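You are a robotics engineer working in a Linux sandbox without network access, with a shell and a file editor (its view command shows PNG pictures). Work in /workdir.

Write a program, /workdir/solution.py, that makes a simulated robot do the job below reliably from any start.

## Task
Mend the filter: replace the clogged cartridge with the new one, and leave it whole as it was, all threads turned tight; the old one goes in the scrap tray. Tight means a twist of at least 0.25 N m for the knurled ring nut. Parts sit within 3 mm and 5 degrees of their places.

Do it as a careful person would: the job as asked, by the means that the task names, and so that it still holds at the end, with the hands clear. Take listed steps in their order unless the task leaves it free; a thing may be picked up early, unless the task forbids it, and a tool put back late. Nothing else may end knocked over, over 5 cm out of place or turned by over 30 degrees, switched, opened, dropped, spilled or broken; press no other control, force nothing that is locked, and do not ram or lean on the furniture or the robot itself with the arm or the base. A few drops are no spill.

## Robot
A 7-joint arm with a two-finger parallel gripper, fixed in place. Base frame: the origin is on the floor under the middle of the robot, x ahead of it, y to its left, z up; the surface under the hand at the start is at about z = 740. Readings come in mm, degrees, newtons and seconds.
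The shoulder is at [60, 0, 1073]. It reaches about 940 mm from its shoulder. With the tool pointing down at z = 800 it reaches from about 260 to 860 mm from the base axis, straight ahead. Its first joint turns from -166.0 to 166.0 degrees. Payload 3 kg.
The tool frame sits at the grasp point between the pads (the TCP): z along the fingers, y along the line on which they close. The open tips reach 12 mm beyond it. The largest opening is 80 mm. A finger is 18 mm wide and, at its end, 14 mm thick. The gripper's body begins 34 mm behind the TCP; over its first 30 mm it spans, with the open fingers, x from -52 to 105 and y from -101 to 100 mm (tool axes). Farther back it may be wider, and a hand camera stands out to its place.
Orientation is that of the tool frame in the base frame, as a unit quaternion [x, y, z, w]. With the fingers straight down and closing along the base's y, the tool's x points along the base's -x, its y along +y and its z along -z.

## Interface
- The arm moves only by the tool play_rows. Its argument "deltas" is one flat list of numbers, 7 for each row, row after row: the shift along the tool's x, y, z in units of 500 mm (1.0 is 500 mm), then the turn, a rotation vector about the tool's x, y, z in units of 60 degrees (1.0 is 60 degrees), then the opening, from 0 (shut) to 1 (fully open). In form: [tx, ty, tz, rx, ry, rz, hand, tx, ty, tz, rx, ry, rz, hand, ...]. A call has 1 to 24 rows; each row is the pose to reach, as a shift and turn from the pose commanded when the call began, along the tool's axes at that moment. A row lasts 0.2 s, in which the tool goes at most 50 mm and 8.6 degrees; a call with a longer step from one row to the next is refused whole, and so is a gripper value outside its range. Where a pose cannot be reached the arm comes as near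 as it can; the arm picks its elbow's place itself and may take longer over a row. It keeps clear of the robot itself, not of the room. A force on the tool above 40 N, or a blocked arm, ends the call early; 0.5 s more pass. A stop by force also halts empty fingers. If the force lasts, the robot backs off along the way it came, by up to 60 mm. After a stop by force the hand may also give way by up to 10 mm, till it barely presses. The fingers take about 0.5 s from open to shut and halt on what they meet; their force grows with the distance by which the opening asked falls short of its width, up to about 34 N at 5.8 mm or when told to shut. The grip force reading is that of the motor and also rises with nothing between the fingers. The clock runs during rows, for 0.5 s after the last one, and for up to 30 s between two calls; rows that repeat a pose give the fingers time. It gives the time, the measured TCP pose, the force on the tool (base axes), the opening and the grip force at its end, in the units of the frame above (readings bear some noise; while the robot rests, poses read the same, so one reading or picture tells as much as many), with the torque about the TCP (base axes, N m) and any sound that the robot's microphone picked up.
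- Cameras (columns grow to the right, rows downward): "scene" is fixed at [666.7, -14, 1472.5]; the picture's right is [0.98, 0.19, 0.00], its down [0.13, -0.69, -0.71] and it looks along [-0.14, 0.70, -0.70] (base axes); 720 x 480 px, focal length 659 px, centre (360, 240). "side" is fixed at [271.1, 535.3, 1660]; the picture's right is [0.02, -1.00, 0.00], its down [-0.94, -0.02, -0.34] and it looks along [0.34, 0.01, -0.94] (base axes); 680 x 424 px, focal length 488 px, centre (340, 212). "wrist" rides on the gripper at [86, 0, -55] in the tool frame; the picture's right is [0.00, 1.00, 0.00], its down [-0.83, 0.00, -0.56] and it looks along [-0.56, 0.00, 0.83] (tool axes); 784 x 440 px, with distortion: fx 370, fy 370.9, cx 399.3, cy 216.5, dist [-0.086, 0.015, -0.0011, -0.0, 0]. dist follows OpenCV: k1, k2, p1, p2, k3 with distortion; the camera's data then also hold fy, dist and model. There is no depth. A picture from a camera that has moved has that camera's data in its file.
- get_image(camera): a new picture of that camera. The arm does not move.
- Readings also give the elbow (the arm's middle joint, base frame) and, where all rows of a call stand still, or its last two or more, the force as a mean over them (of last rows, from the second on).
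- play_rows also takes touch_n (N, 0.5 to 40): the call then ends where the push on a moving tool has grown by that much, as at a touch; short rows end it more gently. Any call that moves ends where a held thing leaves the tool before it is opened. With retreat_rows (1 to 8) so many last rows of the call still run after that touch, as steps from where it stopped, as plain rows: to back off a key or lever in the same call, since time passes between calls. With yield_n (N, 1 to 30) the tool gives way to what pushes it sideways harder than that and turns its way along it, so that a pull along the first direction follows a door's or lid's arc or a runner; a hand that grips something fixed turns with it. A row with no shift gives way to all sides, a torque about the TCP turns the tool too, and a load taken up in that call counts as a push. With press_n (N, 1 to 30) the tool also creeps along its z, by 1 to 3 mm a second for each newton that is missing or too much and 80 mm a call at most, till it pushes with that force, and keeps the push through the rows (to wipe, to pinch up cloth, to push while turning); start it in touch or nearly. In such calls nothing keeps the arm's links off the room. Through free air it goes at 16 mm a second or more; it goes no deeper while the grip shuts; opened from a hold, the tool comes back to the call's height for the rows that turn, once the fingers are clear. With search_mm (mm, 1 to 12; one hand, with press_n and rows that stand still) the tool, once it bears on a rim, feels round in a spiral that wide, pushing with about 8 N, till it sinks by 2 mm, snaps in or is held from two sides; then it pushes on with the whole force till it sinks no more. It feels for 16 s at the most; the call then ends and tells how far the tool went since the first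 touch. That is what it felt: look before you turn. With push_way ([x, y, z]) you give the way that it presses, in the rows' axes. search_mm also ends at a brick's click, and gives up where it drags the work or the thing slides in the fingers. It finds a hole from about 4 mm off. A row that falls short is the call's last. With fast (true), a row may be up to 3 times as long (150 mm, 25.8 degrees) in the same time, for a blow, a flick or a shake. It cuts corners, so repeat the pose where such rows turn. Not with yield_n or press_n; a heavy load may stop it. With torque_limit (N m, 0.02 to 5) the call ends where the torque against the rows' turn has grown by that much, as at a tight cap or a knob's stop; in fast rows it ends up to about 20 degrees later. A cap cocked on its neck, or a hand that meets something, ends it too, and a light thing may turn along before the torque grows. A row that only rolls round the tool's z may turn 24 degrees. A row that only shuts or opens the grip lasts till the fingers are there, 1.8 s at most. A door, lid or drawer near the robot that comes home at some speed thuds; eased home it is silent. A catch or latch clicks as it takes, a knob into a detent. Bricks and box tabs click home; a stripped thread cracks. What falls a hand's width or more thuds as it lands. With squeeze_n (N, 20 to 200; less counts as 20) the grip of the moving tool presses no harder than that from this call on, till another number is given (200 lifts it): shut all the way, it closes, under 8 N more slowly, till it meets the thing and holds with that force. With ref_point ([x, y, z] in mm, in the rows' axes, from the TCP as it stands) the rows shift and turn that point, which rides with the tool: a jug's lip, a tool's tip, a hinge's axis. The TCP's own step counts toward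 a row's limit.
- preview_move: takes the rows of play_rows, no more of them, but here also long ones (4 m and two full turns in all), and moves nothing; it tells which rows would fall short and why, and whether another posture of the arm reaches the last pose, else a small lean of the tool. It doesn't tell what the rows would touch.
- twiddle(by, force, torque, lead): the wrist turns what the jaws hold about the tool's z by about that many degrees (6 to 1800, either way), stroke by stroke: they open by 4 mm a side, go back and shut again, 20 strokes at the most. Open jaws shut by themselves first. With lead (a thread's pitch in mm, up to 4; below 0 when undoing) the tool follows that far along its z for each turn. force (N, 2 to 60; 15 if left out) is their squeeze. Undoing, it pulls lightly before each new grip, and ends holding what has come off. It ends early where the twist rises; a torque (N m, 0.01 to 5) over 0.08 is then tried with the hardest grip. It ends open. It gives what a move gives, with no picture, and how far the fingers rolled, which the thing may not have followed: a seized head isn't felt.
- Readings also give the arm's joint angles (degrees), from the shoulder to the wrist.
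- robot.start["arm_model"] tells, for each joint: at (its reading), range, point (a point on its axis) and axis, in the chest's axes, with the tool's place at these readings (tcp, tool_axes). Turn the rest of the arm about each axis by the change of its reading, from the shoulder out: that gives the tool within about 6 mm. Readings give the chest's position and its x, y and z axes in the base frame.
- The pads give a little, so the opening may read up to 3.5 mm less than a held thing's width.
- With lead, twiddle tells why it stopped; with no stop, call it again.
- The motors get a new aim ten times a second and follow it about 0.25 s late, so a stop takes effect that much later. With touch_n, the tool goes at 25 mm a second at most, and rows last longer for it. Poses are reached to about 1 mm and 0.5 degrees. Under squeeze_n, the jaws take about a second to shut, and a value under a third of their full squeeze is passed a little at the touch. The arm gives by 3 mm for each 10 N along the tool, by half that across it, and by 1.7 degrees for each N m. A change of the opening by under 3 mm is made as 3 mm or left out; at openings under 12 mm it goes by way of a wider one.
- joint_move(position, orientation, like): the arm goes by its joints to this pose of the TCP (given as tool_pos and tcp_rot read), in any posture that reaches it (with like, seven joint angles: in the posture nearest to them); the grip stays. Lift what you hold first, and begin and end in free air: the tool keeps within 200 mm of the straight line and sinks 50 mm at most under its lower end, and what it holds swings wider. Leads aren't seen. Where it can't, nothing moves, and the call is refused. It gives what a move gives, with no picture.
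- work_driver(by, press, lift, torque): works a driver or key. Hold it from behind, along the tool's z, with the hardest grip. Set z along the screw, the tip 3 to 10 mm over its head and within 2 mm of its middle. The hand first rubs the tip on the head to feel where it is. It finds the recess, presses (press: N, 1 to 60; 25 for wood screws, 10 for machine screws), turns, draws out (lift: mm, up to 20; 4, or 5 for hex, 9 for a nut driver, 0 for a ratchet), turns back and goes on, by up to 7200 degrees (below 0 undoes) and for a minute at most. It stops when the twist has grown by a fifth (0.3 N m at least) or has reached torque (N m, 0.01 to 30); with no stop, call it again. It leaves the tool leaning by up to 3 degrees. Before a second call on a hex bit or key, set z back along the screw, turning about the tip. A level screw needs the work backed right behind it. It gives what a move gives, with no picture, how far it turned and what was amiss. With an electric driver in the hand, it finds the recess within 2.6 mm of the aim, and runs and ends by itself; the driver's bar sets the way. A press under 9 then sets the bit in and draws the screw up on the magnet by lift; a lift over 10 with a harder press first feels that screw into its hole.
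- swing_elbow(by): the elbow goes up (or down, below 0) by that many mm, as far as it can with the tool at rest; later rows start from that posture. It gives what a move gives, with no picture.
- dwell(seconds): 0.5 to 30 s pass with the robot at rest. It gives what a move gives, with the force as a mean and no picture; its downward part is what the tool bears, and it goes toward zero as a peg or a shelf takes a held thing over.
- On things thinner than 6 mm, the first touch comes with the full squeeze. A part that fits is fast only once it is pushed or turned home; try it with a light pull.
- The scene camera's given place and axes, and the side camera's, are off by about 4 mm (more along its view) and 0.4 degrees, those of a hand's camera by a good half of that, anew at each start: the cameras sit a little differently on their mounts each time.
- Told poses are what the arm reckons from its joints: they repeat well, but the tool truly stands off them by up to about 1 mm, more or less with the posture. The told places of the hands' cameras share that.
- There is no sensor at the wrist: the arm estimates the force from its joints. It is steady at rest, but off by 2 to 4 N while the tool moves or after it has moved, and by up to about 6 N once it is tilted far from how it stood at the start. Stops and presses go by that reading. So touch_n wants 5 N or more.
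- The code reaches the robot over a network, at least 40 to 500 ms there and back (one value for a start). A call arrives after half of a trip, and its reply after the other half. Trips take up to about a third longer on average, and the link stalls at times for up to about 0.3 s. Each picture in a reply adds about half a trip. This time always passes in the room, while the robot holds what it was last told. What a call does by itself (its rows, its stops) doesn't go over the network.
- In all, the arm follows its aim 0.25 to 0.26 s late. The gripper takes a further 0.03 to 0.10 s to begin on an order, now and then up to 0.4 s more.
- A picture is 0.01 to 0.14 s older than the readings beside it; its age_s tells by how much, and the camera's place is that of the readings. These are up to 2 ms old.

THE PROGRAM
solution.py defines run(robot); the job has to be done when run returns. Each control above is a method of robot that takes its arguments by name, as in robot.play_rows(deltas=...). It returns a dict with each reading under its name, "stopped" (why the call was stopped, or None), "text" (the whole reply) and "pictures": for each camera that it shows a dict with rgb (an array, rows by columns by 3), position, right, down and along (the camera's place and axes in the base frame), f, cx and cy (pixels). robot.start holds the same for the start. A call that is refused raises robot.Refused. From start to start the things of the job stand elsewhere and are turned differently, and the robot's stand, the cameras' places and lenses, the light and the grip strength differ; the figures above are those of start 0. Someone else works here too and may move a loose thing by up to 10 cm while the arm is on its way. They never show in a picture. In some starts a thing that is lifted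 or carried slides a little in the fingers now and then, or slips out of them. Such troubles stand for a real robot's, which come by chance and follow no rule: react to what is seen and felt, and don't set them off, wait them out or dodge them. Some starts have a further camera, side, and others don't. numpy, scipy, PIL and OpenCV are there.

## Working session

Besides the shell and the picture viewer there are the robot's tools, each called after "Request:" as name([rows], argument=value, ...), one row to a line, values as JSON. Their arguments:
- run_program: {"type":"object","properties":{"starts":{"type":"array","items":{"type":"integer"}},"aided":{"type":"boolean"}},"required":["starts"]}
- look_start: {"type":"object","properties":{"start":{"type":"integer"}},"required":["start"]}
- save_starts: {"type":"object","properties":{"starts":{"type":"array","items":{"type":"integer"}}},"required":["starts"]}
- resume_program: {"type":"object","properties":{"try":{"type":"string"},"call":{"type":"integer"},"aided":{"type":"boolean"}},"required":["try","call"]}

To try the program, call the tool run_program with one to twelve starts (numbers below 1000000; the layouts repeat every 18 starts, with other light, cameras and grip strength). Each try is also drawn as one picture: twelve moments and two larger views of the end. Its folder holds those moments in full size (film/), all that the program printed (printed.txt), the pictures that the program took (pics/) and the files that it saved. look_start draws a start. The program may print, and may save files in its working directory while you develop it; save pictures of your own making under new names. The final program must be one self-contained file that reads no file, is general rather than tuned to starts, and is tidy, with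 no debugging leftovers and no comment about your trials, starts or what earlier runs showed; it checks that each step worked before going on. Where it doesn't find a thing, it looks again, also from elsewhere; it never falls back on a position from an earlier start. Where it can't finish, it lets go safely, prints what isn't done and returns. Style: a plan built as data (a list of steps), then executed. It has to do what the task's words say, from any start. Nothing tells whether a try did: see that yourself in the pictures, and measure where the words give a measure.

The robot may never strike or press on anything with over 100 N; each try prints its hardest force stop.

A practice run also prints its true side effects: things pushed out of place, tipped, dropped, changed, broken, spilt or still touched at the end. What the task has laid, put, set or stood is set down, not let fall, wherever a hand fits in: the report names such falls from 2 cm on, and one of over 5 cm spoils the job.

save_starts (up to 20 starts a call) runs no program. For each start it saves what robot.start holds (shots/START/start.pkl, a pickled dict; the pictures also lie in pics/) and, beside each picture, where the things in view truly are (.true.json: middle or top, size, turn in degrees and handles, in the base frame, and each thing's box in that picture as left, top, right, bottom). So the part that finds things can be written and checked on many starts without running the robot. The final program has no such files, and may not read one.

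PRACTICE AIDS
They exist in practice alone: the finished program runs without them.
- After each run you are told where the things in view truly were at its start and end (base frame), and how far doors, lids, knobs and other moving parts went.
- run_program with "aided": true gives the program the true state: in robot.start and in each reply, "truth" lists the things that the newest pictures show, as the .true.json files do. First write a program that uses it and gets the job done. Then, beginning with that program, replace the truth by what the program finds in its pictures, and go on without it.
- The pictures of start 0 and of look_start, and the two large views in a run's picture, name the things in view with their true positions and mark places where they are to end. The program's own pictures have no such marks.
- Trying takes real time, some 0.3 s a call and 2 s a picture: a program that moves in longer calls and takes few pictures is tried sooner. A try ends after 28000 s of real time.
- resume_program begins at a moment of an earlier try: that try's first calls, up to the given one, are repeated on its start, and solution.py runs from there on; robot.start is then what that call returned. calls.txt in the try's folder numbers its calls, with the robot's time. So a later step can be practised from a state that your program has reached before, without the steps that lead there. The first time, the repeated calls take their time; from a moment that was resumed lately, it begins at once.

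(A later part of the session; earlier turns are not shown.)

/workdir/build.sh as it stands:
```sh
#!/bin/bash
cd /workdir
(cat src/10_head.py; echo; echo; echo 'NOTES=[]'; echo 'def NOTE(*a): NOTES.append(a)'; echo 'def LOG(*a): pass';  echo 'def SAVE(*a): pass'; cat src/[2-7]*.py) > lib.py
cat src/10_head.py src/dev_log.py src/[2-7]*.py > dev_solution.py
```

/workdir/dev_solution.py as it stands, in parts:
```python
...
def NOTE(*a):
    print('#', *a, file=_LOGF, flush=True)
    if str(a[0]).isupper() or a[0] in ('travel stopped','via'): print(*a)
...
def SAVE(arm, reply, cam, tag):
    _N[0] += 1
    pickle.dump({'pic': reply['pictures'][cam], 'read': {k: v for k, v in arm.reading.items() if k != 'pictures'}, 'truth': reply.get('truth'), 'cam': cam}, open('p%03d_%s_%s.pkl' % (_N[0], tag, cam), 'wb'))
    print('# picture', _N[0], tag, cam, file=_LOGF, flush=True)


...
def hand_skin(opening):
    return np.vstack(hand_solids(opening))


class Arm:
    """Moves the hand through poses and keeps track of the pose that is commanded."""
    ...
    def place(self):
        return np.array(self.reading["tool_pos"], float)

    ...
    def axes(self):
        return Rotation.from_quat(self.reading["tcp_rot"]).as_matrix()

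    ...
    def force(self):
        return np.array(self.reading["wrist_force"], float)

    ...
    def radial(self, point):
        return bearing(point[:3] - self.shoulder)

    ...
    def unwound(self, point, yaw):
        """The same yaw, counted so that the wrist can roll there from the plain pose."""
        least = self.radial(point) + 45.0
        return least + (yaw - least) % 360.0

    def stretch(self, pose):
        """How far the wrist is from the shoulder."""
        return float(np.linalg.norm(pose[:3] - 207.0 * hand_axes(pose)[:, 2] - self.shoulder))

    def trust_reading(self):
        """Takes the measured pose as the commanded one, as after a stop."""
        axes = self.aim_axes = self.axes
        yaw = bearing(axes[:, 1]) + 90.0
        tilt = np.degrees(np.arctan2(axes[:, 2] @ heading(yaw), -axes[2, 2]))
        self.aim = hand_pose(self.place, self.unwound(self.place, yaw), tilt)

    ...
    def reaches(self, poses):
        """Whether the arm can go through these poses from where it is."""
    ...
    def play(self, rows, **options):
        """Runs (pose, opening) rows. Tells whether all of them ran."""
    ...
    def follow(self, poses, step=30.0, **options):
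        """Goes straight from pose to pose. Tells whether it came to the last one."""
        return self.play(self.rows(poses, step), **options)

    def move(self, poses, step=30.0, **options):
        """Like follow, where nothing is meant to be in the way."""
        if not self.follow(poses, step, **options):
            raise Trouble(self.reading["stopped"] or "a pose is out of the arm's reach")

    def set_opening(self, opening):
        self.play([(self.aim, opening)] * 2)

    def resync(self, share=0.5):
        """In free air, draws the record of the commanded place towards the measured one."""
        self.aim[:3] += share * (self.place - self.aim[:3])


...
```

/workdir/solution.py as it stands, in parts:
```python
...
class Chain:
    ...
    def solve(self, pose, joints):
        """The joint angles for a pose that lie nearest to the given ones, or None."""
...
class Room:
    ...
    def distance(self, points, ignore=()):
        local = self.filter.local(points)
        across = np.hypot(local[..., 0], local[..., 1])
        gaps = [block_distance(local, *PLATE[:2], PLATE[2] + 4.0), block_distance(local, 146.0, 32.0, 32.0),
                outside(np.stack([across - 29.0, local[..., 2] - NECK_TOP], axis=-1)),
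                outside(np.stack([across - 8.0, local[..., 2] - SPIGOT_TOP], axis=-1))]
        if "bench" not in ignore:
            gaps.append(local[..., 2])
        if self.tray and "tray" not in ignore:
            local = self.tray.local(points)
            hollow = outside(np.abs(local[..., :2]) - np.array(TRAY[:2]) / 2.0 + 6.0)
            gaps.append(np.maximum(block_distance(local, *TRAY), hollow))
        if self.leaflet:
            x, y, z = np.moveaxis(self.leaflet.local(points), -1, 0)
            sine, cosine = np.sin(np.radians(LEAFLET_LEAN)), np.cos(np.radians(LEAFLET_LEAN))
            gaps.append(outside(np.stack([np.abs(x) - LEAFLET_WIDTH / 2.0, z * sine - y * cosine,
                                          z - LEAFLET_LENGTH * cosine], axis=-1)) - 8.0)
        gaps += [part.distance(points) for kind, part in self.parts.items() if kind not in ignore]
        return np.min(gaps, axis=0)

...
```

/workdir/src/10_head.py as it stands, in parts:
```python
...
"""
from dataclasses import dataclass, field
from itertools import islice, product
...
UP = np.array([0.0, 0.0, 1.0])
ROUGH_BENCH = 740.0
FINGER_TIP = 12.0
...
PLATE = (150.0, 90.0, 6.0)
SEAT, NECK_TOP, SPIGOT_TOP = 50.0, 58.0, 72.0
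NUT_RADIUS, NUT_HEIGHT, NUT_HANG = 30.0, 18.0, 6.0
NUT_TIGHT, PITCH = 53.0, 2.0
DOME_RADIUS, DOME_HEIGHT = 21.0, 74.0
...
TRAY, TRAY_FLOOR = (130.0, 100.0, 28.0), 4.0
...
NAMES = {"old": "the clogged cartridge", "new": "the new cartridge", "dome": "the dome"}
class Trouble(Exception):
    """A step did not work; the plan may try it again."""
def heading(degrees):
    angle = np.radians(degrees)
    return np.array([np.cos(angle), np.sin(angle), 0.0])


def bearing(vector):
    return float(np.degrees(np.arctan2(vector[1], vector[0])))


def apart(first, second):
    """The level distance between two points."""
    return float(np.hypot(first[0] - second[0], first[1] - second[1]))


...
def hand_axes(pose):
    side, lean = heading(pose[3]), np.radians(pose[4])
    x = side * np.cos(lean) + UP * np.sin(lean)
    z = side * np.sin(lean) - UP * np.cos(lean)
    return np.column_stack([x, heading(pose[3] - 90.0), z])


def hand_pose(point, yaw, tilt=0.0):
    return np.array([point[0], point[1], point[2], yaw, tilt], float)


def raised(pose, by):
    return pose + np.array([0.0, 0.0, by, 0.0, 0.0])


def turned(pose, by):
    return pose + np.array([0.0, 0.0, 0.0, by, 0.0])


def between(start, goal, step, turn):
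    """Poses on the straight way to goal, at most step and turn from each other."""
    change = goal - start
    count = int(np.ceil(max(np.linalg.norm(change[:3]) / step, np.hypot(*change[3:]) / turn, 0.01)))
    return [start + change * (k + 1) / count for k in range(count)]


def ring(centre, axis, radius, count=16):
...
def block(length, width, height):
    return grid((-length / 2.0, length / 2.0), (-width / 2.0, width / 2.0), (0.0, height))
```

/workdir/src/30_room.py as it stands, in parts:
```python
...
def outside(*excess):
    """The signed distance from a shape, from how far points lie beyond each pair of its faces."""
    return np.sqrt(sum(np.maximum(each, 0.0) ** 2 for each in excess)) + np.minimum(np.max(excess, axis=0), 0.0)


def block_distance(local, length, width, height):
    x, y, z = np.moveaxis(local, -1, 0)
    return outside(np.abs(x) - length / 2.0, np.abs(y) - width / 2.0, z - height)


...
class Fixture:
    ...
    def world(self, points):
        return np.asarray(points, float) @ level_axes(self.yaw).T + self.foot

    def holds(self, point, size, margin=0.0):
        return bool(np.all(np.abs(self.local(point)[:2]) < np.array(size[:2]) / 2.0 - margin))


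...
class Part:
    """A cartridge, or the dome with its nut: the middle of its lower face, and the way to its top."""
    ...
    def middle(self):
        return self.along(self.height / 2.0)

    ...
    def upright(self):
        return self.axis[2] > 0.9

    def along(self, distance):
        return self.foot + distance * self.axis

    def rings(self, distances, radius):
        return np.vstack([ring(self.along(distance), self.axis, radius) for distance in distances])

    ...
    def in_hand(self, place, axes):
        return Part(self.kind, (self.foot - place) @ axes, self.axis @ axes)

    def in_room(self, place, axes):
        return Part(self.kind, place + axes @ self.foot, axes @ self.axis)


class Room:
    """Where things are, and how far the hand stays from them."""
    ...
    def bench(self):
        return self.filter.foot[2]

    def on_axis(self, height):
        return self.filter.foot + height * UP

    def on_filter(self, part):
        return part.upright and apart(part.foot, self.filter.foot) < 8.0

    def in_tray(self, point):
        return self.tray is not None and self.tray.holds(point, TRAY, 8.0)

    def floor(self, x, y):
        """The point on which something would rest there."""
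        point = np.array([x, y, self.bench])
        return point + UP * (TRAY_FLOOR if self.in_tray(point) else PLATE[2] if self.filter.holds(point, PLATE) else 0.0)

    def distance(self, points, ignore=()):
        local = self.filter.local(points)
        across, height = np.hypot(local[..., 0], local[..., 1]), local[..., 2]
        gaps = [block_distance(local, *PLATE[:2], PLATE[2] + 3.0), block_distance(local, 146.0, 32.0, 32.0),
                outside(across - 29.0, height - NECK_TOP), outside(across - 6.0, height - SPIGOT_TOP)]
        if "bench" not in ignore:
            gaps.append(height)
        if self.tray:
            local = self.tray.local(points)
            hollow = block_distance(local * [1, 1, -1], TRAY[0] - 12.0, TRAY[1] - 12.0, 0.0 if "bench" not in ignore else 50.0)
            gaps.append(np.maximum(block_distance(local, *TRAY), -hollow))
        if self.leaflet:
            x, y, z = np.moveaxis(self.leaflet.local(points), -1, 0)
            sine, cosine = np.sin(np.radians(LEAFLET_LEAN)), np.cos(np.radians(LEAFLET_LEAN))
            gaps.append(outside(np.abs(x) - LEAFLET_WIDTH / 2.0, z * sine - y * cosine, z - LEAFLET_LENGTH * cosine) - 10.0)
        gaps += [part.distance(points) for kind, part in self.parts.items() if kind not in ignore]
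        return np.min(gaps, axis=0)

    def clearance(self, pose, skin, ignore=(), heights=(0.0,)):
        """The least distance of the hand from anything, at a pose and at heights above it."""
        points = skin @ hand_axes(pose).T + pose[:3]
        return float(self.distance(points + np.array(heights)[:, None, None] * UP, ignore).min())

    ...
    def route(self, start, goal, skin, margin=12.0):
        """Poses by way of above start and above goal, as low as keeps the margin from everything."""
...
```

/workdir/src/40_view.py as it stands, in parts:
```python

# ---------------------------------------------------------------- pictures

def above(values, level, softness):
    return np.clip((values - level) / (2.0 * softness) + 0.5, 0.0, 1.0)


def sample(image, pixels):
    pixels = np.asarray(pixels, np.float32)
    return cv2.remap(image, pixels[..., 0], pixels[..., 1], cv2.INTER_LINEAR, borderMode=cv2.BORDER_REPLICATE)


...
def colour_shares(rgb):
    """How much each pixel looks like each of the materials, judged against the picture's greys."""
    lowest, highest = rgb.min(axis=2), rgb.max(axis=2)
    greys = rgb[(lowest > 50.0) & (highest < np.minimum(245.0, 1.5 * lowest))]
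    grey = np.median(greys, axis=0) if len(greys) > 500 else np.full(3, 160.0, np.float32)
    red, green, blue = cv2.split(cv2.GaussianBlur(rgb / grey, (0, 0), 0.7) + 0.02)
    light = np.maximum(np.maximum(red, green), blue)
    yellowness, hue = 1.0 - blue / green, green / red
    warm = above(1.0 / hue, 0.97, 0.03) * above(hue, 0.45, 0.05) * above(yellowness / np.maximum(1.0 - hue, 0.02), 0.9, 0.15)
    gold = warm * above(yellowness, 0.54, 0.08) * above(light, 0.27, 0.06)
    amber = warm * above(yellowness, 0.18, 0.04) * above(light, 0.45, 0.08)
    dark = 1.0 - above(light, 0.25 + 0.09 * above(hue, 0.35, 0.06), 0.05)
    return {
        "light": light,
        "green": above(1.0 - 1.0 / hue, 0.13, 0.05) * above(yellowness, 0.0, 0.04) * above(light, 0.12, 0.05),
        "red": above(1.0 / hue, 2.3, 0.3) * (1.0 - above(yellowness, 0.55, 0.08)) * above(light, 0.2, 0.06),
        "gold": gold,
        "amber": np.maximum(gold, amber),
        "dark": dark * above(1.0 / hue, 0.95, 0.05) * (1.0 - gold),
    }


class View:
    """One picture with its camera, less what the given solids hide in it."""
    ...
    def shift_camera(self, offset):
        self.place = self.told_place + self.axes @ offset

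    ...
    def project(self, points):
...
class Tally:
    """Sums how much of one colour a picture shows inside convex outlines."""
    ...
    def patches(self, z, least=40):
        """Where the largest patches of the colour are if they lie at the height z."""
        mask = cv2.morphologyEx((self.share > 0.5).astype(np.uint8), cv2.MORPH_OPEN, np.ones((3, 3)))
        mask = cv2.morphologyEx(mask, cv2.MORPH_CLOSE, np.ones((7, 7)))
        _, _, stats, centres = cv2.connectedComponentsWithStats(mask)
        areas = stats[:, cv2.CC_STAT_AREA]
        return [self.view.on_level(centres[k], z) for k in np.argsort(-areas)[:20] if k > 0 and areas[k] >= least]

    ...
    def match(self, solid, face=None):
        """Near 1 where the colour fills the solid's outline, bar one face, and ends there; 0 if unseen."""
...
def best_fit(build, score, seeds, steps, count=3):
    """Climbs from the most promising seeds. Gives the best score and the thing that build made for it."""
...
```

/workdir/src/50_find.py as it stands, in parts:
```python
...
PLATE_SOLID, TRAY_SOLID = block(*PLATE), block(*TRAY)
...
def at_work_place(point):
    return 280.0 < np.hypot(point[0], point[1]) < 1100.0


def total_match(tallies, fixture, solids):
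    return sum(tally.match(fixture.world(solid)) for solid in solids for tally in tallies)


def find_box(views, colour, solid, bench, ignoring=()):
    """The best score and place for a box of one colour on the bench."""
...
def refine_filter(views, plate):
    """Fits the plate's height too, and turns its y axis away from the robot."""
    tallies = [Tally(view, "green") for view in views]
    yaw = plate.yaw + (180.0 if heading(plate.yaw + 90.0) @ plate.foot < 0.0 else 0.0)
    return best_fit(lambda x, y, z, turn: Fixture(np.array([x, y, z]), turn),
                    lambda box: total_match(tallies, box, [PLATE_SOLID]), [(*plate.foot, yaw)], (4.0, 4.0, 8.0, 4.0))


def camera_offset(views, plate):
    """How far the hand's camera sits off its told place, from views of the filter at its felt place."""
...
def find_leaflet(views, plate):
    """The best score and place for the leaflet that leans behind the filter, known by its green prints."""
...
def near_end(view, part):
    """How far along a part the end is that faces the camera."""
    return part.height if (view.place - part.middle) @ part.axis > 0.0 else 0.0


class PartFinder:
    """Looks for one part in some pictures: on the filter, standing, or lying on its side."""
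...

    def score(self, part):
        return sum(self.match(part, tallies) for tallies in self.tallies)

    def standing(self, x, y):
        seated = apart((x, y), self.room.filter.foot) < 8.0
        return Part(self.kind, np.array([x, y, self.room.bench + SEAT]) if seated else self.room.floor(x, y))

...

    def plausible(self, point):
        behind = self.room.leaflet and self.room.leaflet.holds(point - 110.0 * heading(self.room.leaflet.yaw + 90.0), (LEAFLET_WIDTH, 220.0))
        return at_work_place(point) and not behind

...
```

View /workdir/v/a.png

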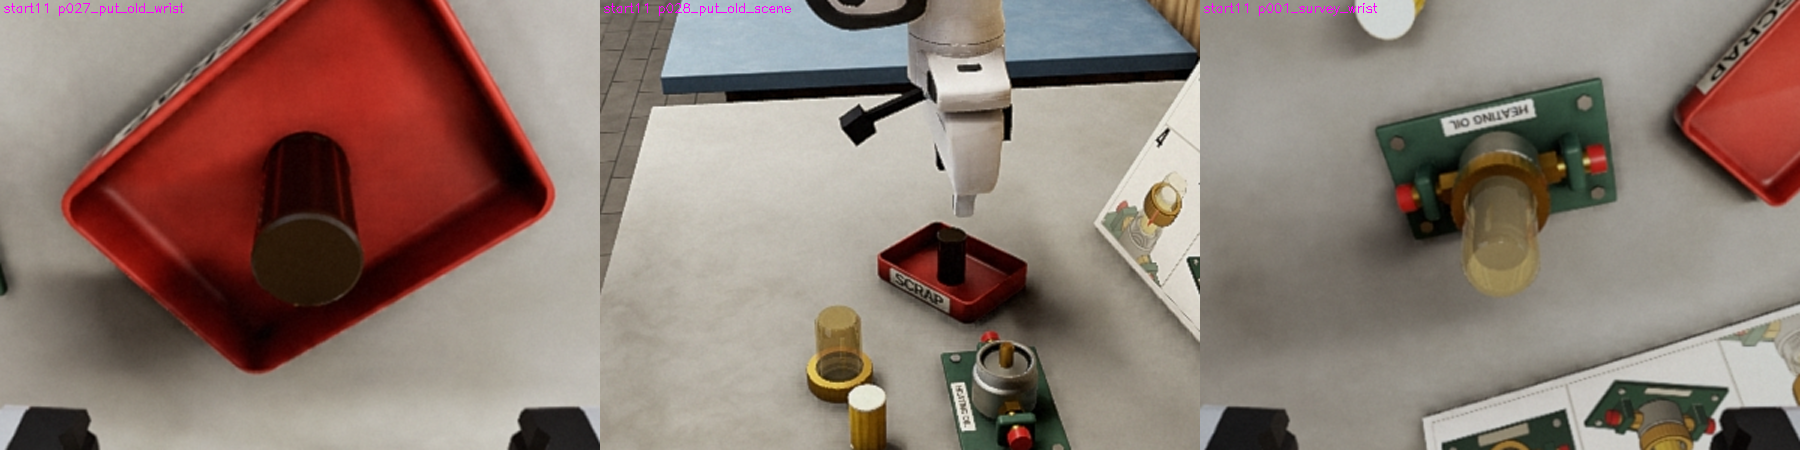

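```bash
cd /workdir && python3 - <<'E'
s=open('src/40_view.py').read()
s=s.replace("above(light, 0.25 + 0.09 * above(hue, 0.35, 0.06), 0.05)","above(light, 0.25 + 0.13 * above(hue, 0.38, 0.06), 0.05)")
s=s.replace('"dark": dark * above(1.0 / hue, 0.95, 0.05) * (1.0 - gold),','"dark": dark * above(1.0 / hue, 1.05, 0.08),')
open('src/40_view.py','w').write(s)
s=open('src/30_room.py').read()
s=s.replace('''            hollow = block_distance(local * [1, 1, -1], TRAY[0] - 12.0, TRAY[1] - 12.0, 0.0 if "bench" not in ignore else 50.0)
''','''            hollow = block_distance(local, TRAY[0] - 12.0, TRAY[1] - 12.0, 1000.0)
''')
s=s.replace('''    def distance(self, points, ignore=()):
        local = self.filter.local(points)
        across, height = np.hypot(local[..., 0], local[..., 1]), local[..., 2]
        gaps = [block_distance(local, *PLATE[:2], PLATE[2] + 3.0), block_distance(local, 146.0, 32.0, 32.0),
                outside(across - 29.0, height - NECK_TOP), outside(across - 6.0, height - SPIGOT_TOP)]
        if "bench" not in ignore:
            gaps.append(height)
''','''    def distance(self, points, ignore=()):
        local = self.filter.local(points)
        across, height = np.hypot(local[..., 0], local[..., 1]), local[..., 2]
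        gaps = [height + 1000.0 * ("bench" in ignore)]
        if "filter" not in ignore:
            gaps += [block_distance(local, *PLATE[:2], PLATE[2] + 3.0), block_distance(local, 146.0, 32.0, 32.0),
                     outside(across - 29.0, height - NECK_TOP), outside(across - 6.0, height - SPIGOT_TOP)]
''')
open('src/30_room.py','w').write(s)
s=open('src/50_find.py').read()
a=s.index('    def score(self, part):'); b=s.index('    def standing(')
s=s[:a]+'''    def score(self, part):
        return sum(self.match(part, tallies) for tallies in self.tallies)

'''+s[b:]
a=s.index('    def plausible(')
s=s[:a]+'''    def possible(self, part):
        """Whether the part is near the work, and not inside the filter or the leaflet."""
        core = part.rings(np.linspace(8.0, part.height - 8.0, 3), 4.0)
        free = self.room.on_filter(part) or self.room.distance(core, ("bench", "tray", *NAMES)).min() > 0.0
        return free and at_work_place(part.foot) and apart(part.foot, self.room.filter.foot) < 500.0

    def find(self, ruled_out=()):
        """The best score and the part."""
        def score(part):
            allowed = self.possible(part) and all(apart(part.middle, spot) > 30.0 for spot in ruled_out)
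            return self.score(part) if allowed else -1.0

        spots = [centre[:2] for tallies in self.tallies for tally in tallies for centre in tally.patches(self.room.bench + 20.0)
                 if apart(centre, self.room.filter.foot) < 500.0]
        if self.kind in self.room.parts:
            spots.append(self.room.parts[self.kind].middle[:2])
        turns = range(0, 360 if self.kind == "dome" else 180, 45)
        fits = [best_fit(self.standing, score, [self.room.filter.foot[:2]], (2.0, 2.0)),
                best_fit(self.standing, score, spots, (8.0, 8.0)),
                best_fit(self.lying, score, [(*spot, yaw) for spot in spots for yaw in turns], (8.0, 8.0, 16.0))]
        NOTE('finder', self.kind, len(self.tallies), *['| %.2f %s %d' % (f[0], f[1].middle.round(1), bearing(f[1].axis)) for f in fits if f[1]])
        return max(fits, key=lambda fit: fit[0])


def shows_hole(view, part):
    """Whether the end of a cartridge that faces the camera is the open one."""
    face = np.vstack([ring(part.along(near_end(view, part)), part.axis, radius) for radius in (1.0, 3.0, 5.0, 7.0, 9.0)])
    light = sample(view.share["light"], view.project(face)[None])
    NOTE('hole', np.percentile(light, [10, 80]))
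    return np.percentile(light, 10) < 0.65 * np.percentile(light, 80)
'''
open('src/50_find.py','w').write(s)
s=open('src/30_room.py').read()
s=s.replace("        if self.tray:\n","        if self.tray and \"tray\" not in ignore:\n")
open('src/30_room.py','w').write(s)
E
cat > src/60_hand.py <<'E'


# ---------------------------------------------------------------- looking, taking and putting

HOVER, LOOKOUT = 125.0, 310.0
MOST_STRETCH = 785.0
FINGER_ROOM = 24.0
WRIST_TURNS = range(-105, 196, 15)


class Worker:
    """Finds, takes and puts the loose things, and knows where they are."""

    def __init__(self, robot):
        self.robot, self.arm, self.room = robot, Arm(robot), Room()
        self.offsets = {camera: np.zeros(3) for camera in CAMERAS(robot)}
        self.fixed_cameras = [camera for camera in self.offsets if camera != "wrist"]
        self.held = None
        self.astray = set()

    # Moving

    def skin(self):
        return np.vstack([hand_skin(self.arm.width), *([self.held.skin()] if self.held else [])])

    def way_to(self, goal, *onward):
        """A clear way that the arm can go, if need be turning the hand nearer to the robot; or None."""
        arm, skin = self.arm, self.skin()
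        near = arm.shoulder + 520.0 * heading(arm.radial(goal))
        near[2] = goal[2]
        for stops in ([goal], [hand_pose(near, *arm.aim[3:]), hand_pose(near, *goal[3:]), goal]):
            way = [pose for start, end in zip([arm.aim, *stops], stops) for pose in self.room.route(start, end, skin)]
            if arm.reaches([*way, *onward]):
                return way
        NOTE('no way', goal.round())
        return None

    def travel(self, goal, way=None):
        way = way or self.way_to(goal)
        if way is None:
            raise Trouble("the arm has no way to a pose")
        self.arm.move(way, step=20.0 if self.held else 35.0)
        self.arm.resync()

    def first_reachable(self, poses, height):
        """The first pose that the arm can come down to, with the way to that height above it."""
        for pose in islice(poses, 16):
            way = self.way_to(raised(pose, height), pose)
            if way:
                return pose, way
        return None, None

    def rise(self):
        """Takes the hand straight up, clear of everything."""
        arm = self.arm
        height = max(self.room.lowest(arm.aim, self.skin(), 12.0), arm.aim[2] if self.held else self.room.bench + HOVER)
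        if height > arm.aim[2]:
            arm.move([raised(arm.aim, height - arm.aim[2])], step=10.0 if self.held else 25.0)

    # Looking

    def look(self, *cameras):
        arm, views = self.arm, []
        solids = arm.solids()
        held = [self.held.in_room(arm.place, arm.axes).skin()] if self.held else []
        for camera in cameras:
            reply = self.robot.get_image(camera=camera)
            SAVE(arm, reply, camera, 'look')
            picture = reply["pictures"][camera]
            views.append(View(picture, (solids[:4] if camera == "wrist" else solids) + held))
            views[-1].shift_camera(self.offsets[camera])
        return views

    def look_around(self):
        return self.look("wrist", *self.fixed_cameras)

    def look_from(self, point, yaw, back=0.0):
        """A wrist picture of a point, with the camera on the side that yaw names."""
        for distance in np.arange(back, back + 300.0, 20.0):
            pose = hand_pose(point + distance * heading(yaw), yaw)
            pose[2] = max(self.room.bench + HOVER, point[2] + 75.0, self.room.lowest(pose, self.skin(), 22.0))
            if self.arm.stretch(pose) < MOST_STRETCH - 30.0:
                break
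        self.travel(pose)
        return self.look("wrist")

    def look_closely(self, point):
        """Two wrist pictures of a point from different sides."""
        plain = self.arm.plain(point)[3]
        yaws = sorted((plain - 35.0, plain + 45.0), key=lambda yaw: abs(yaw - self.arm.aim[3]))
        return [view for yaw in yaws for view in self.look_from(point, yaw)]

    def lookouts(self):
        """Pictures of the whole work place, from one place after the other."""
        for across, ahead in ((0.0, -120.0), (220.0, -120.0), (-220.0, -120.0), (0.0, -230.0)):
            way = self.way_to(self.arm.plain(self.room.filter.world([across, ahead, LOOKOUT])))
            if way:
                self.travel(way[-1], way)
                yield self.look_around()

    def see_tray(self, views):
        room = self.room
        score, tray = find_box(views, "red", TRAY_SOLID, room.bench, [room.filter.world(block(146.0, 20.0, 30.0))])
        NOTE('tray', round(score, 2), tray and tray.foot.round(1))
        if score > 0.4:
            room.tray = tray
        return score > 0.4

    def see_surroundings(self, views, but=None):
        """Takes note of things that have been moved."""
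        room = self.room
        self.see_tray(views)
        score, leaflet = find_leaflet(views, room.filter)
        NOTE('leaflet', round(score, 2), leaflet and leaflet.foot.round(1))
        if score > 0.6:
            room.leaflet = leaflet
        for kind in ("new", "dome"):
            known = room.parts.get(kind)
            if kind == but or (self.held and self.held.kind == kind) or (known and room.on_filter(known)):
                continue
            score, part = PartFinder(views, kind, room).find()
            if score > 0.6 and not room.on_filter(part) and not (known and apart(part.middle, known.middle) < 20.0):
                room.parts[kind] = part

    def inspect(self, kind, point):
        """The part as it shows from close by, if it is at or near that point."""
        for _ in range(3):
            views = self.look_closely(point)
            score, part = PartFinder(views, kind, self.room).find()
            if score < 0.3:
                break
            if score > 0.7 and apart(part.middle, point) < 40.0:
                self.see_surroundings(views + self.look(*self.fixed_cameras), but=kind)
                return part
            point = part.middle
        return None

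    def locate(self, kind):
        """Where a part is now: where it was, or else wherever a wider search shows it."""
        room = self.room
        part = room.parts.get(kind)
        if part and room.on_filter(part) and kind not in self.astray:
            return part
        self.arm.set_opening(80.0)
        part, ruled_out, lookouts = part and self.inspect(kind, part.middle), [], self.lookouts()
        while part is None:
            views = next(lookouts, None)
            if views is None:
                raise Trouble(f"{NAMES[kind]} is nowhere to be seen")
            score, guess = PartFinder(views, kind, room).find(ruled_out)
            if score > 0.3:
                room.parts[kind] = guess
                part = self.inspect(kind, guess.middle)
                ruled_out.append(guess.middle)
        if room.on_filter(part):
            part = Part(kind, room.on_axis(SEAT))
        room.parts[kind] = part
        self.astray.discard(kind)
        return part

    def locate_tray(self):
        if self.see_tray(self.look_around()) or any(self.see_tray(views) for views in self.lookouts()):
            return self.room.tray
        raise Trouble("the scrap tray is nowhere to be seen")

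    def tell_ends(self, part):
        """Turns the record of a lying cartridge so that its foot is the open end."""
        plain = self.arm.plain(part.middle)[3]
        yaw = plain + (bearing(part.axis) - plain + 80.0) % 180.0 - 80.0
        view, = self.look_from(part.middle, yaw, 70.0)
        if shows_hole(view, part) == (near_end(view, part) > 0.0):
            part.foot, part.axis = part.along(part.height), -part.axis

    # Feeling

    def feel_top(self, point, reach):
        """The height of what lies under the shut fingertips, within reach of a point; or None."""
        arm = self.arm
        pose = raised(hand_pose(point, arm.aim[3]), FINGER_TIP)
        self.travel(raised(pose, reach + 16.0))
        arm.set_opening(0.0)
        touched = not arm.follow([raised(pose, reach)], step=5.0, touch_n=6.0) or not arm.follow(
            between(arm.aim, raised(pose, -reach), 1.5, 7.0), touch_n=6.0)
        height = arm.place[2] - FINGER_TIP
        arm.move([raised(arm.aim, 25.0)])
        return height if touched else None

    def come_down(self, pose, part):
        """Lowers the open fingers round a part."""
        arm = self.arm
        arm.set_opening(2.0 * part.radius + FINGER_ROOM)
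        arm.move([raised(pose, min(45.0, arm.aim[2] - pose[2]))], step=15.0)
        if not arm.follow([pose], touch_n=8.0) and arm.place[2] - pose[2] > 6.0:
            self.astray.add(part.kind)
            raise Trouble(f"the fingers met something above {NAMES[part.kind]}")

    def pinch(self, part):
        """Shuts the fingers on a part. Gives the way they closed along, and where they met on it."""
        arm = self.arm
        arm.set_opening(0.0)
        if not -4.0 < arm.width - 2.0 * part.radius < 2.5:
            self.astray.add(part.kind)
            raise Trouble(f"the fingers did not get hold of {NAMES[part.kind]}")
        return arm.axes[:2, 1], arm.axes[:2, 1] @ arm.place[:2]

    def pinch_crosswise(self, part, first, second):
        """Grips an upright part from two sides in turn. Gives where its axis then is."""
        arm = self.arm
        self.come_down(first, part)
        lines = [self.pinch(part)]
        arm.set_opening(2.0 * part.radius + FINGER_ROOM)
        arm.move([second])
        lines.append(self.pinch(part))
        ways, places = zip(*lines)
        return np.linalg.solve(ways, places)

    # Taking

    def roomy(self, poses, part, margin, prefer):
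        """The poses with room for the hand round a part, the most convenient first."""
        skin, rated = hand_skin(2.0 * part.radius + FINGER_ROOM), []
        for pose in poses:
            if self.arm.stretch(pose) < MOST_STRETCH:
                gap = self.room.clearance(pose, skin, (part.kind,), (0.0, 25.0, 50.0, 80.0))
                if gap > margin:
                    rated.append((prefer(pose) - min(gap, 15.0), pose))
        return [pose for _, pose in sorted(rated, key=lambda pair: pair[0])]

    def awkwardness(self, pose):
        return abs(pose[4]) + abs(pose[3] - self.arm.plain(pose)[3]) / 20.0

    def lift(self, part):
        """Takes note of how the gripped part sits in the hand, and lifts it clear."""
        arm = self.arm
        held = part.in_hand(arm.place, arm.axes)
        held.foot[1] = held.axis[1] = 0.0
        held.axis /= np.linalg.norm(held.axis)
        self.held = held
        self.room.parts.pop(part.kind, None)
        arm.move([raised(arm.aim, 15.0)], step=5.0, touch_n=15.0)
        self.rise()

    def take(self, part, to_stand=False):
        """Takes a part as it stands or lies; with to_stand, if possible so that it can be stood up."""
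        arm = self.arm
        if part.upright:
            plain = arm.plain(part.grip_point)
            poses = [plain + [0, 0, 0, turn, tilt] for tilt in (0.0, 25.0, 45.0) for turn in WRIST_TURNS]
            poses = self.roomy(poses, part, 4.0, self.awkwardness)
        else:
            point = part.along(part.height * 0.6) + 3.0 * UP
            slants = [(180.0, 47.0), (0.0, -30.0)] if to_stand else []
            slants += [(flip, tilt) for tilt in (0.0, 25.0, -25.0) for flip in (0.0, 180.0)]
            poses = [hand_pose(point, arm.unwound(point, bearing(part.axis) + flip), tilt) for flip, tilt in slants]
            poses = self.roomy(poses, part, 1.5, lambda pose: self.awkwardness(pose) - 100.0 * (abs(pose[4]) > 28.0))
        pose, way = self.first_reachable(poses, 70.0)
        if pose is None:
            raise Trouble(f"the hand cannot get at {NAMES[part.kind]}")
        NOTE('take', part.kind, pose.round(1))
        self.travel(pose, way)
        self.come_down(pose, part)
        self.pinch(part)
        self.lift(part)

    def crossed_grips(self, part):
        """Pairs of poses at right angles for gripping an upright part from above."""
        plain = self.arm.plain(part.grip_point)
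        turns = {round(pose[3] - plain[3]) for pose in self.roomy([turned(plain, turn) for turn in WRIST_TURNS], part, 5.0, np.sum)}
        pairs = [(end + side * 90, end) for end in turns for side in (1, -1)
                 if all(end + side * step in turns for step in range(0, 91, 15))]
        return [(turned(plain, first), turned(plain, second))
                for first, second in sorted(pairs, key=lambda pair: 2 * abs(pair[1]) + abs(pair[0] - 20))]

    def take_centred(self, part):
        """Takes a part upright and in the middle of the hand; one that is ill placed is moved first."""
        for _ in range(4):
            for first, second in self.crossed_grips(part)[:3] if part.upright else []:
                way = self.way_to(raised(first, 70.0), first, second)
                if way:
                    self.travel(first, way)
                    part.foot[:2] = self.pinch_crosswise(part, first, second)
                    self.lift(part)
                    return
            if part.kind == "new" and not part.upright:
                self.tell_ends(part)
            self.take(part, to_stand=True)
            self.set_aside()
            part = self.locate(part.kind)
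        raise Trouble(f"{NAMES[part.kind]} could not be stood up in reach")

    # Putting

    def upright_tilt(self):
        """The hand's tilt at which the held part is upright."""
        return float(np.degrees(np.arctan2(self.held.axis[0], -self.held.axis[2])))

    def resting_pose(self, spot, yaw, tilt):
        """The pose in which the held part rests on a spot."""
        part = self.held.in_room(np.zeros(3), hand_axes(hand_pose(spot, yaw, tilt)))
        lowest = part.foot[2] if part.upright else part.skin()[:, 2].min()
        return hand_pose(spot - [*part.middle[:2], lowest], yaw, tilt)

    def free_spots(self):
        """Places on the bench in front of the filter, with how good each is for standing a part."""
        room = self.room
        for across, ahead in product(np.arange(-200.0, 201.0, 25.0), (-105.0, -130.0, -155.0)):
            spot = room.filter.world([across, ahead, 0.0])
            gap = float(room.distance(spot + 10.0 * UP, ("bench",)))
            crowding = sum(max(0.0, 140.0 - apart(spot, part.middle)) for part in room.parts.values() if not room.on_filter(part))
            if gap > 50.0 and not room.in_tray(spot) and 400.0 < apart(spot, self.arm.shoulder) < 720.0:
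                yield spot, (apart(spot, self.arm.place) + crowding) / 10.0 - min(gap, 75.0) / 2.0

    def put_poses(self, spots, tilt, margin):
        """Poses for putting the held part on one of the (spot, cost) pairs, the most convenient first."""
        rated = []
        for spot, cost in spots:
            poses = [self.resting_pose(spot, self.arm.plain(spot)[3] + turn, tilt) for turn in WRIST_TURNS]
            poses = self.roomy(poses, self.held, margin, lambda pose: abs(pose[3] - self.arm.aim[3]) / 20.0)
            rated += [(cost + 4.0 * rank, pose) for rank, pose in enumerate(poses[::3])]
        return [pose for _, pose in sorted(rated, key=lambda pair: pair[0])]

    def release(self):
        arm, part = self.arm, self.held.in_room(self.arm.place, self.arm.axes)
        arm.set_opening(2.0 * part.radius + FINGER_ROOM)
        self.held, self.room.parts[part.kind] = None, part
        self.rise()

    def put_down(self, pose):
        """Lowers the held part until it rests, and lets go."""
        arm = self.arm
        arm.follow(between(arm.aim, raised(pose, -12.0), 3.0, 7.0), touch_n=7.0)
        self.check_hold()
        NOTE('put', self.held.kind, 'dz %.1f' % (arm.place[2] - pose[2]))
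        if arm.place[2] - pose[2] > 14.0:
            raise Trouble(f"{NAMES[self.held.kind]} met something on its way down")
        self.release()

    def check_hold(self):
        if self.arm.width < 2.0 * self.held.radius - 8.0:
            raise Trouble(f"{NAMES[self.held.kind]} slipped out of the fingers")

    def set_aside(self):
        """Stands the held part on a free spot; lays it there, along a handy line, if it is gripped that way."""
        spots = sorted(self.free_spots(), key=lambda pair: pair[1])[:10]
        tilt = self.upright_tilt()
        if -50.0 < tilt < 63.0:
            poses = self.put_poses(spots, tilt, 4.0)
        else:
            poses = [self.resting_pose(spot, self.arm.unwound(spot, self.arm.radial(spot) + side * np.sign(tilt)), self.arm.aim[4])
                     for spot, _ in spots for side in (110.0, -110.0)]
            poses = self.roomy(poses, self.held, 1.5, lambda pose: 0.0)
        pose, way = self.first_reachable(poses, 20.0)
        if pose is None:
            raise Trouble(f"there is no free spot for {NAMES[self.held.kind]}")
        NOTE('aside', pose.round(1))
        self.travel(pose, way)
        self.put_down(pose)

    def let_go(self):
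        """Leaves the hand empty and clear after a trouble; what it holds is set down first."""
        arm = self.arm
        self.robot.dwell(seconds=1.5)
        if self.held:
            try:
                self.check_hold()
                self.rise()
                self.set_aside()
            except Trouble:
                if self.held and arm.width > self.held.radius:
                    arm.follow([raised(arm.aim, self.room.bench + FINGER_TIP - arm.aim[2])], touch_n=6.0)
                    arm.set_opening(2.0 * self.held.radius + FINGER_ROOM)
        if self.held:
            part = self.held.in_room(arm.place, arm.axes)
            self.room.parts[part.kind] = Part(part.kind, self.room.floor(*part.middle[:2]))
            self.astray.add(part.kind)
            self.held = None
        elif arm.opening == 0.0 and arm.width > 5.0:
            arm.set_opening(min(80.0, arm.width + 16.0))
        if self.room.filter:
            self.rise()
E
cat > src/70_job.py <<'E'


# ---------------------------------------------------------------- the job

NUT_TILT, NUT_OPENING = 55.0, 72.0
STROKE = 70.0
FIRM_TWIST, LEAST_TWIST = 0.5, 0.36


class Job(Worker):
    """The steps of the repair. Each can be begun again after a trouble."""

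    def __init__(self, robot):
        super().__init__(robot)
        self.undone = 0.0

    def go_high(self, point):
        """Goes over a point, above everything that could be on the bench."""
        arm = self.arm
        height = max(arm.aim[2], ROUGH_BENCH + LOOKOUT)
        arm.move([raised(arm.aim, height - arm.aim[2]), arm.plain([point[0], point[1], height] * np.ones(3))], step=35.0)

    def find_filter(self):
        arm, room = self.arm, self.room
        views = self.look_around()
        for sweep in (0.0, -40.0, 0.0, 40.0, 0.0):
            score, plate = find_box(views, "green", PLATE_SOLID, ROUGH_BENCH)
            if score > 0.2:
                reach = min(apart(plate.foot, arm.shoulder) - 110.0, 650.0)
                self.go_high(arm.shoulder + max(reach, 350.0) * heading(arm.radial(plate.foot)))
                fresh = self.look_around()
                views += fresh
                plate = refine_filter(views, find_box(views, "green", PLATE_SOLID, ROUGH_BENCH)[1])[1]
                NOTE('filter', plate.foot.round(1), round(plate.yaw, 1), total_match([Tally(fresh[0], "green")], plate, [PLATE_SOLID]))
                if total_match([Tally(fresh[0], "green")], plate, [PLATE_SOLID]) > 0.2:
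                    room.filter = plate
                    room.parts["dome"] = Part("dome", room.on_axis(SEAT))
                    self.see_surroundings(views)
                    return
            self.go_high(arm.shoulder + 430.0 * heading(sweep))
            views += self.look_around()
        raise Trouble("the filter is nowhere to be seen")

    def measure_filter(self):
        """Feels for the height and the axis of the dome, and sets the cameras right by them."""
        arm, room = self.arm, self.room
        self.offsets = {camera: np.zeros(3) for camera in self.offsets}
        arm.set_opening(80.0)
        views = {"wrist": next(self.lookouts())[:1]}
        views.update({camera: self.look(camera) for camera in self.fixed_cameras})
        views["wrist"] += self.look_closely(room.on_axis(SEAT + DOME_HEIGHT - 30.0))
        room.filter = refine_filter(views["wrist"], room.filter)[1]
        NOTE('refined', room.filter.foot.round(1), room.filter.yaw)
        top = self.feel_top(room.on_axis(SEAT + DOME_HEIGHT), 14.0)
        if top is None:
            raise Trouble("the dome is not where it showed")
        room.filter.foot[2] = top - SEAT - DOME_HEIGHT
        for _ in range(3):
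            dome = room.parts["dome"] = Part("dome", room.on_axis(SEAT))
            plain = arm.plain(dome.grip_point)
            self.travel(raised(turned(plain, 90.0), 50.0))
            room.filter.foot[:2] = self.pinch_crosswise(dome, turned(plain, 90.0), plain)
            arm.set_opening(2.0 * DOME_RADIUS + FINGER_ROOM)
            self.rise()
            NOTE('felt', room.filter.foot.round(2))
            if apart(room.filter.foot, dome.foot) < 2.5:
                break
        else:
            raise Trouble("the dome's axis could not be felt")
        room.parts.update({kind: Part(kind, room.on_axis(SEAT)) for kind in ("dome", "old")})
        self.offsets = {camera: camera_offset(seen, room.filter) for camera, seen in views.items()}
        NOTE('offsets', self.offsets)

    def find_supplies(self):
        """Makes sure of the tray and the new cartridge before the filter is opened."""
        self.see_surroundings(next(self.lookouts()))
        if self.room.tray is None:
            self.locate_tray()
        if "new" not in self.room.parts:
            self.locate("new")

    # The ring nut. A swing of 0 is where an undoing stroke begins, on the robot's left of the filter.

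    def nut_pose(self, swing, up=0.0, back=6.0):
        yaw = self.arm.radial(self.room.filter.foot) + 265.0 + swing
        height = NUT_TIGHT + 3.0 + max(self.undone, -90.0) / 360.0 * PITCH + up
        return hand_pose(self.room.on_axis(height) - back * heading(yaw), yaw, NUT_TILT)

    @property
    def swing(self):
        return self.arm.aim[3] - self.nut_pose(0.0)[3]

    def swing_rows(self, swing, opening, step=8.0, threading=False):
        """Rows that swing the hand round the dome; while threading, it follows the nut's pitch."""
        angles = np.linspace(self.swing, swing, 1 + max(1, int(np.ceil(abs(swing - self.swing) / step))))[1:]
        return [(self.nut_pose(angle, threading * (angle - self.swing) / 360.0 * PITCH), opening) for angle in angles]

    @contextmanager
    def at_nut(self, swing):
        """Brings the open fingers round the nut, and takes them away again whatever happens."""
        arm = self.arm
        arm.set_opening(NUT_OPENING)
        self.travel(self.nut_pose(swing, 100.0, 50.0))
        try:
            arm.move([self.nut_pose(swing, 25.0, 45.0)], step=20.0)
            arm.resync(0.8)
            arm.move([self.nut_pose(swing)], touch_n=10.0)
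            yield
        finally:
            arm.set_opening(NUT_OPENING)
            arm.follow([self.nut_pose(self.swing, 25.0, 45.0), self.nut_pose(self.swing, 100.0, 50.0)], step=20.0)

    def stroke(self, swing, step=8.0, **options):
        """Grips the nut and turns it to a swing. Tells whether it went all the way."""
        arm, start = self.arm, self.swing
        whole = arm.play([(self.nut_pose(start), 0.0), *self.swing_rows(swing, 0.0, step, threading=True)], **options)
        if not 2.0 * NUT_RADIUS - 5.0 < arm.width < 2.0 * NUT_RADIUS + 3.0:
            raise Trouble("the fingers did not get hold of the nut")
        self.undone += self.swing - start
        return whole

    def swing_back(self, swing):
        arm = self.arm
        here = self.nut_pose(self.swing)
        if not arm.play([(here, 0.0), (here, NUT_OPENING), *self.swing_rows(swing, NUT_OPENING)]):
            raise Trouble("the hand was stopped on its way round the dome")
        arm.resync(0.25)

    def nut_is_free(self):
        """Pulls lightly on the gripped nut, and tells whether it comes along."""
        arm, here = self.arm, self.nut_pose(self.swing)
        arm.play([(raised(here, 4.0), 0.0)] * 3)
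        free = arm.place[2] - here[2] > 2.5 and arm.force[2] > -5.5
        arm.play([(here, 0.0)] * 2)
        return free

    def clear_the_swing(self):
        """Moves the new cartridge away if it is where the hand swings."""
        room, skin = self.room, hand_skin(NUT_OPENING)
        points = np.vstack([skin @ hand_axes(pose).T + pose[:3] for pose in map(self.nut_pose, np.linspace(0.0, STROKE, 8))])
        if room.parts["new"].distance(points).min() < 10.0:
            self.take(self.locate("new"))
            self.set_aside()

    def undo_nut(self):
        with self.at_nut(0.0):
            while self.undone < 9 * 360.0:
                if not self.stroke(STROKE):
                    raise Trouble("the nut does not turn")
                if self.nut_is_free():
                    NOTE('free', self.undone)
                    return
                self.swing_back(0.0)
        raise Trouble("the nut does not come off its thread")

    def start_thread(self):
        free_at = self.undone
        for _ in range(8):
            self.stroke(0.0, torque_limit=0.6)
            caught = not self.nut_is_free()
            if not caught:
                self.undone = free_at
            self.swing_back(STROKE)
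            if caught:
                return
        raise Trouble("the nut does not take its thread")

    def holds_twist(self):
        """Twists the nut a degree or two at a time, and tells whether it bears a tight one's torque."""
        arm = self.arm
        self.swing_back(STROKE)
        arm.play(self.swing_rows(STROKE - 6.0, NUT_OPENING, 1.5))
        idle, rises = arm.twist, []
        while len(rises) < 12 and max(rises, default=0.0) < FIRM_TWIST:
            self.stroke(self.swing - 1.5, 0.75)
            rises.append(arm.twist - idle)
        NOTE('TWIST', idle, np.round(rises, 2), round(self.undone))
        return rises[-1] >= FIRM_TWIST or min(rises[-3:]) >= LEAST_TWIST

    def tighten_nut(self):
        with self.at_nut(STROKE):
            self.start_thread()
            while True:
                if self.undone < -2 * 360.0:
                    raise Trouble("the nut does not go tight")
                if self.undone > 250.0:
                    whole = self.stroke(0.0, torque_limit=0.6)
                else:
                    whole = self.stroke(STROKE - 44.0, 2.0, torque_limit=0.35)
                if not whole and self.holds_twist():
                    break
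                self.swing_back(STROKE)
        if self.undone > 400.0:
            self.undo_nut()
            self.astray.add("dome")
            self.fit("dome")
            raise Trouble("the nut went tight before it was all the way down")

    # The parts

    def lift_off_dome(self):
        dome = self.locate("dome")
        if self.room.filter.holds(dome.middle, PLATE, -25.0):
            self.take(dome)
            self.set_aside()
            if self.room.on_filter(self.locate("dome")):
                raise Trouble("the dome is still on the filter")

    def scrap_old(self):
        room = self.room
        old = self.locate("old")
        if room.in_tray(old.middle):
            return
        self.locate_tray()
        self.take(old)
        tilt = self.arm.aim[4]
        for _ in range(4):
            spot = room.tray.foot + TRAY_FLOOR * UP
            pose, way = self.first_reachable(self.put_poses([(spot, 0.0)], tilt, 1.5), 50.0)
            if pose is None:
                break
            self.travel(pose, way)
            if apart(self.locate_tray().foot, spot) < 12.0 and apart(self.arm.place, pose) < 5.0:
                self.put_down(pose)
                if room.in_tray(self.locate("old").middle):
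                    return
                break
        raise Trouble("the clogged cartridge is not in the tray")

    def lower_onto_filter(self, rim):
        """Brings the held part down on the filter's axis; it first meets its mate at the height rim."""
        arm, room, held = self.arm, self.room, self.held
        seat = room.on_axis(SEAT)
        plain = arm.plain(seat)[3]
        pose = self.resting_pose(seat, np.clip(arm.aim[3], plain - 60.0, plain + 90.0), self.upright_tilt())
        self.travel(raised(pose, room.lowest(pose, self.skin(), 10.0) - pose[2]))
        for height in (25.0, 19.0, 13.0, 8.0):
            if raised(pose, rim - SEAT + height)[2] > arm.aim[2]:
                continue
            if not arm.follow([raised(pose, rim - SEAT + height)], step=4.0, touch_n=6.0):
                break
            NOTE('off', (held.in_room(arm.place, arm.axes).foot - seat).round(2))
            pose[:2] -= 0.7 * (held.in_room(arm.place, arm.axes).foot - seat)[:2]
        else:
            arm.follow([raised(pose, -5.0)], step=1.5, touch_n=6.0)
        self.check_hold()
        NOTE('lowered', held.kind, 'dz %.1f' % (arm.place[2] - pose[2]))
        if arm.place[2] - pose[2] > 13.0:
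            arm.play([(arm.aim, 0.0)] * 2, press_n=8.0, search_mm=4.0)
            arm.trust_reading()
            self.check_hold()
            NOTE('SEARCHED', held.kind, 'dz %.1f' % (arm.place[2] - pose[2]))
        if arm.place[2] - pose[2] > 13.0:
            raise Trouble(f"{NAMES[held.kind]} does not go onto the filter")
        self.release()
        room.parts[held.kind] = Part(held.kind, seat)

    def fit(self, kind):
        """Puts a part on the filter, and feels at its top that it is all the way down."""
        arm, room = self.arm, self.room
        if "old" in room.parts and room.on_filter(room.parts["old"]):
            raise Trouble("the clogged cartridge is still on the filter")
        part = self.locate(kind)
        if not room.on_filter(part):
            self.take_centred(part)
            self.lower_onto_filter(SPIGOT_TOP if kind == "new" else NECK_TOP)
        part = room.parts[kind]
        top, plain = part.along(part.height), arm.plain(part.grip_point)
        for _ in range(3):
            felt = self.feel_top(top, 10.0)
            NOTE('top', kind, felt and round(felt - top[2], 1))
            if felt is None:
                self.astray.add(kind)
                raise Trouble(f"{NAMES[kind]} is not on the filter")
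            if felt - top[2] < 1.8:
                return
            self.travel(raised(turned(plain, 90.0), 60.0))
            self.pinch_crosswise(part, raised(turned(plain, 90.0), felt - top[2]), raised(plain, felt - top[2]))
            arm.set_opening(2.0 * part.radius + FINGER_ROOM)
            self.rise()
        self.take(part)
        raise Trouble(f"{NAMES[kind]} does not sit all the way down")

    def withdraw(self):
        self.arm.set_opening(80.0)
        self.travel(self.arm.plain(self.room.filter.world([0.0, -130.0, LOOKOUT])))


@dataclass
class Step:
    """What is to be done, the action for it with its arguments, and whether later steps rest on it."""
    task: str
    action: object
    arguments: tuple = ()
    vital: bool = True


PLAN = [
    Step("find the filter", Job.find_filter),
    Step("measure the filter", Job.measure_filter),
    Step("find the new cartridge and the scrap tray", Job.find_supplies),
    Step("make room for the hand beside the filter", Job.clear_the_swing),
    Step("undo the ring nut", Job.undo_nut),
    Step("set the dome and its nut aside", Job.lift_off_dome),
    Step("put the clogged cartridge in the scrap tray", Job.scrap_old, vital=False),
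    Step("fit the new cartridge", Job.fit, ("new",)),
    Step("put the dome and its nut back", Job.fit, ("dome",)),
    Step("turn the ring nut tight", Job.tighten_nut),
    Step("make sure that the clogged cartridge is in the scrap tray", Job.scrap_old, vital=False),
    Step("take the hand clear", Job.withdraw, vital=False),
]
ATTEMPTS = 5


def attempt(job, step):
    """Tries a step until it works. Gives None, or what went wrong the last time."""
    fault = None
    for _ in range(ATTEMPTS):
        try:
            NOTE('step', step.task)
            step.action(job, *step.arguments)
            return None
        except (Trouble, job.robot.Refused) as trouble:
            fault = trouble
            print(f"Trouble while trying to {step.task}: {trouble}")
            NOTE('trouble', trouble)
        with suppress(Trouble, job.robot.Refused):
            job.let_go()
    return fault


def run(robot):
    job = Job(robot)
    for number, step in enumerate(PLAN):
        fault = attempt(job, step)
        if fault:
            missed = PLAN[number:] if step.vital else [step]
            print(f"Not done: {'; '.join(each.task for each in missed)} ({fault}).")
            if step.vital:
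                return
E
sed -i 's/^from dataclasses import dataclass, field/from contextlib import contextmanager, suppress\nfrom dataclasses import dataclass, field/' src/10_head.py
cat >> src/dev_log.py <<'E'
def CAMERAS(robot):
    return list(robot.start['pictures']) if len(robot.start.get('pictures') or []) > 1 else ['wrist', 'scene', 'side']
E
./build.sh && python3 -c "import lib" && cp dev_solution.py solution.py && wc -l solution.py
```

```text
1402 solution.py
```

Request:
run_program(starts=[4], aided=true)

```text
start 4: the program ran to its end; ended at 560 s after 335 calls; force stops 2, the hardest at 40 N; side effects: none; picture: runs/014_start4/film.png
truly, at the start (base frame, mm): new cartridge middle [654.0, -174.0, 767.0], turned -79.0 degrees; filter dome middle [640.0, -50.0, 827.0], turned -90.0 degrees; knurled ring nut middle [640.0, -50.0, 793.0], turned -90.0 degrees; clogged cartridge middle [640.0, -50.0, 817.0], turned -90.0 degrees; oilf scrap top [655.0, 141.0, 744.0], turned -74.0 degrees; scrap tray middle [655.0, 141.0, 754.0], turned -74.0 degrees
truly, at the end (base frame, mm): new cartridge middle [640.0, -51.0, 817.0], turned -79.0 degrees; filter dome middle [640.0, -50.0, 827.0], turned -90.0 degrees; knurled ring nut middle [640.0, -50.0, 804.0], turned 142.0 degrees; clogged cartridge middle [659.0, 142.0, 771.0], turned -87.0 degrees; oilf scrap top [655.0, 141.0, 744.0], turned -74.0 degrees; scrap tray middle [655.0, 141.0, 754.0], turned -74.0 degrees; leaflet middle [876.0, -147.0, 873.0], turned -98.0 degrees
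Trouble while trying to turn the ring nut tight: a pose is out of the arm's reach
Trouble while trying to turn the ring nut tight: a pose is out of the arm's reach
Trouble while trying to turn the ring nut tight: a pose is out of the arm's reach
Trouble while trying to turn the ring nut tight: a pose is out of the arm's reach
Trouble while trying to turn the ring nut tight: a pose is out of the arm's reach
Not done: turn the ring nut tight; make sure that the clogged cartridge is in the scrap tray; take the hand clear (a pose is out of the arm's reach).
```

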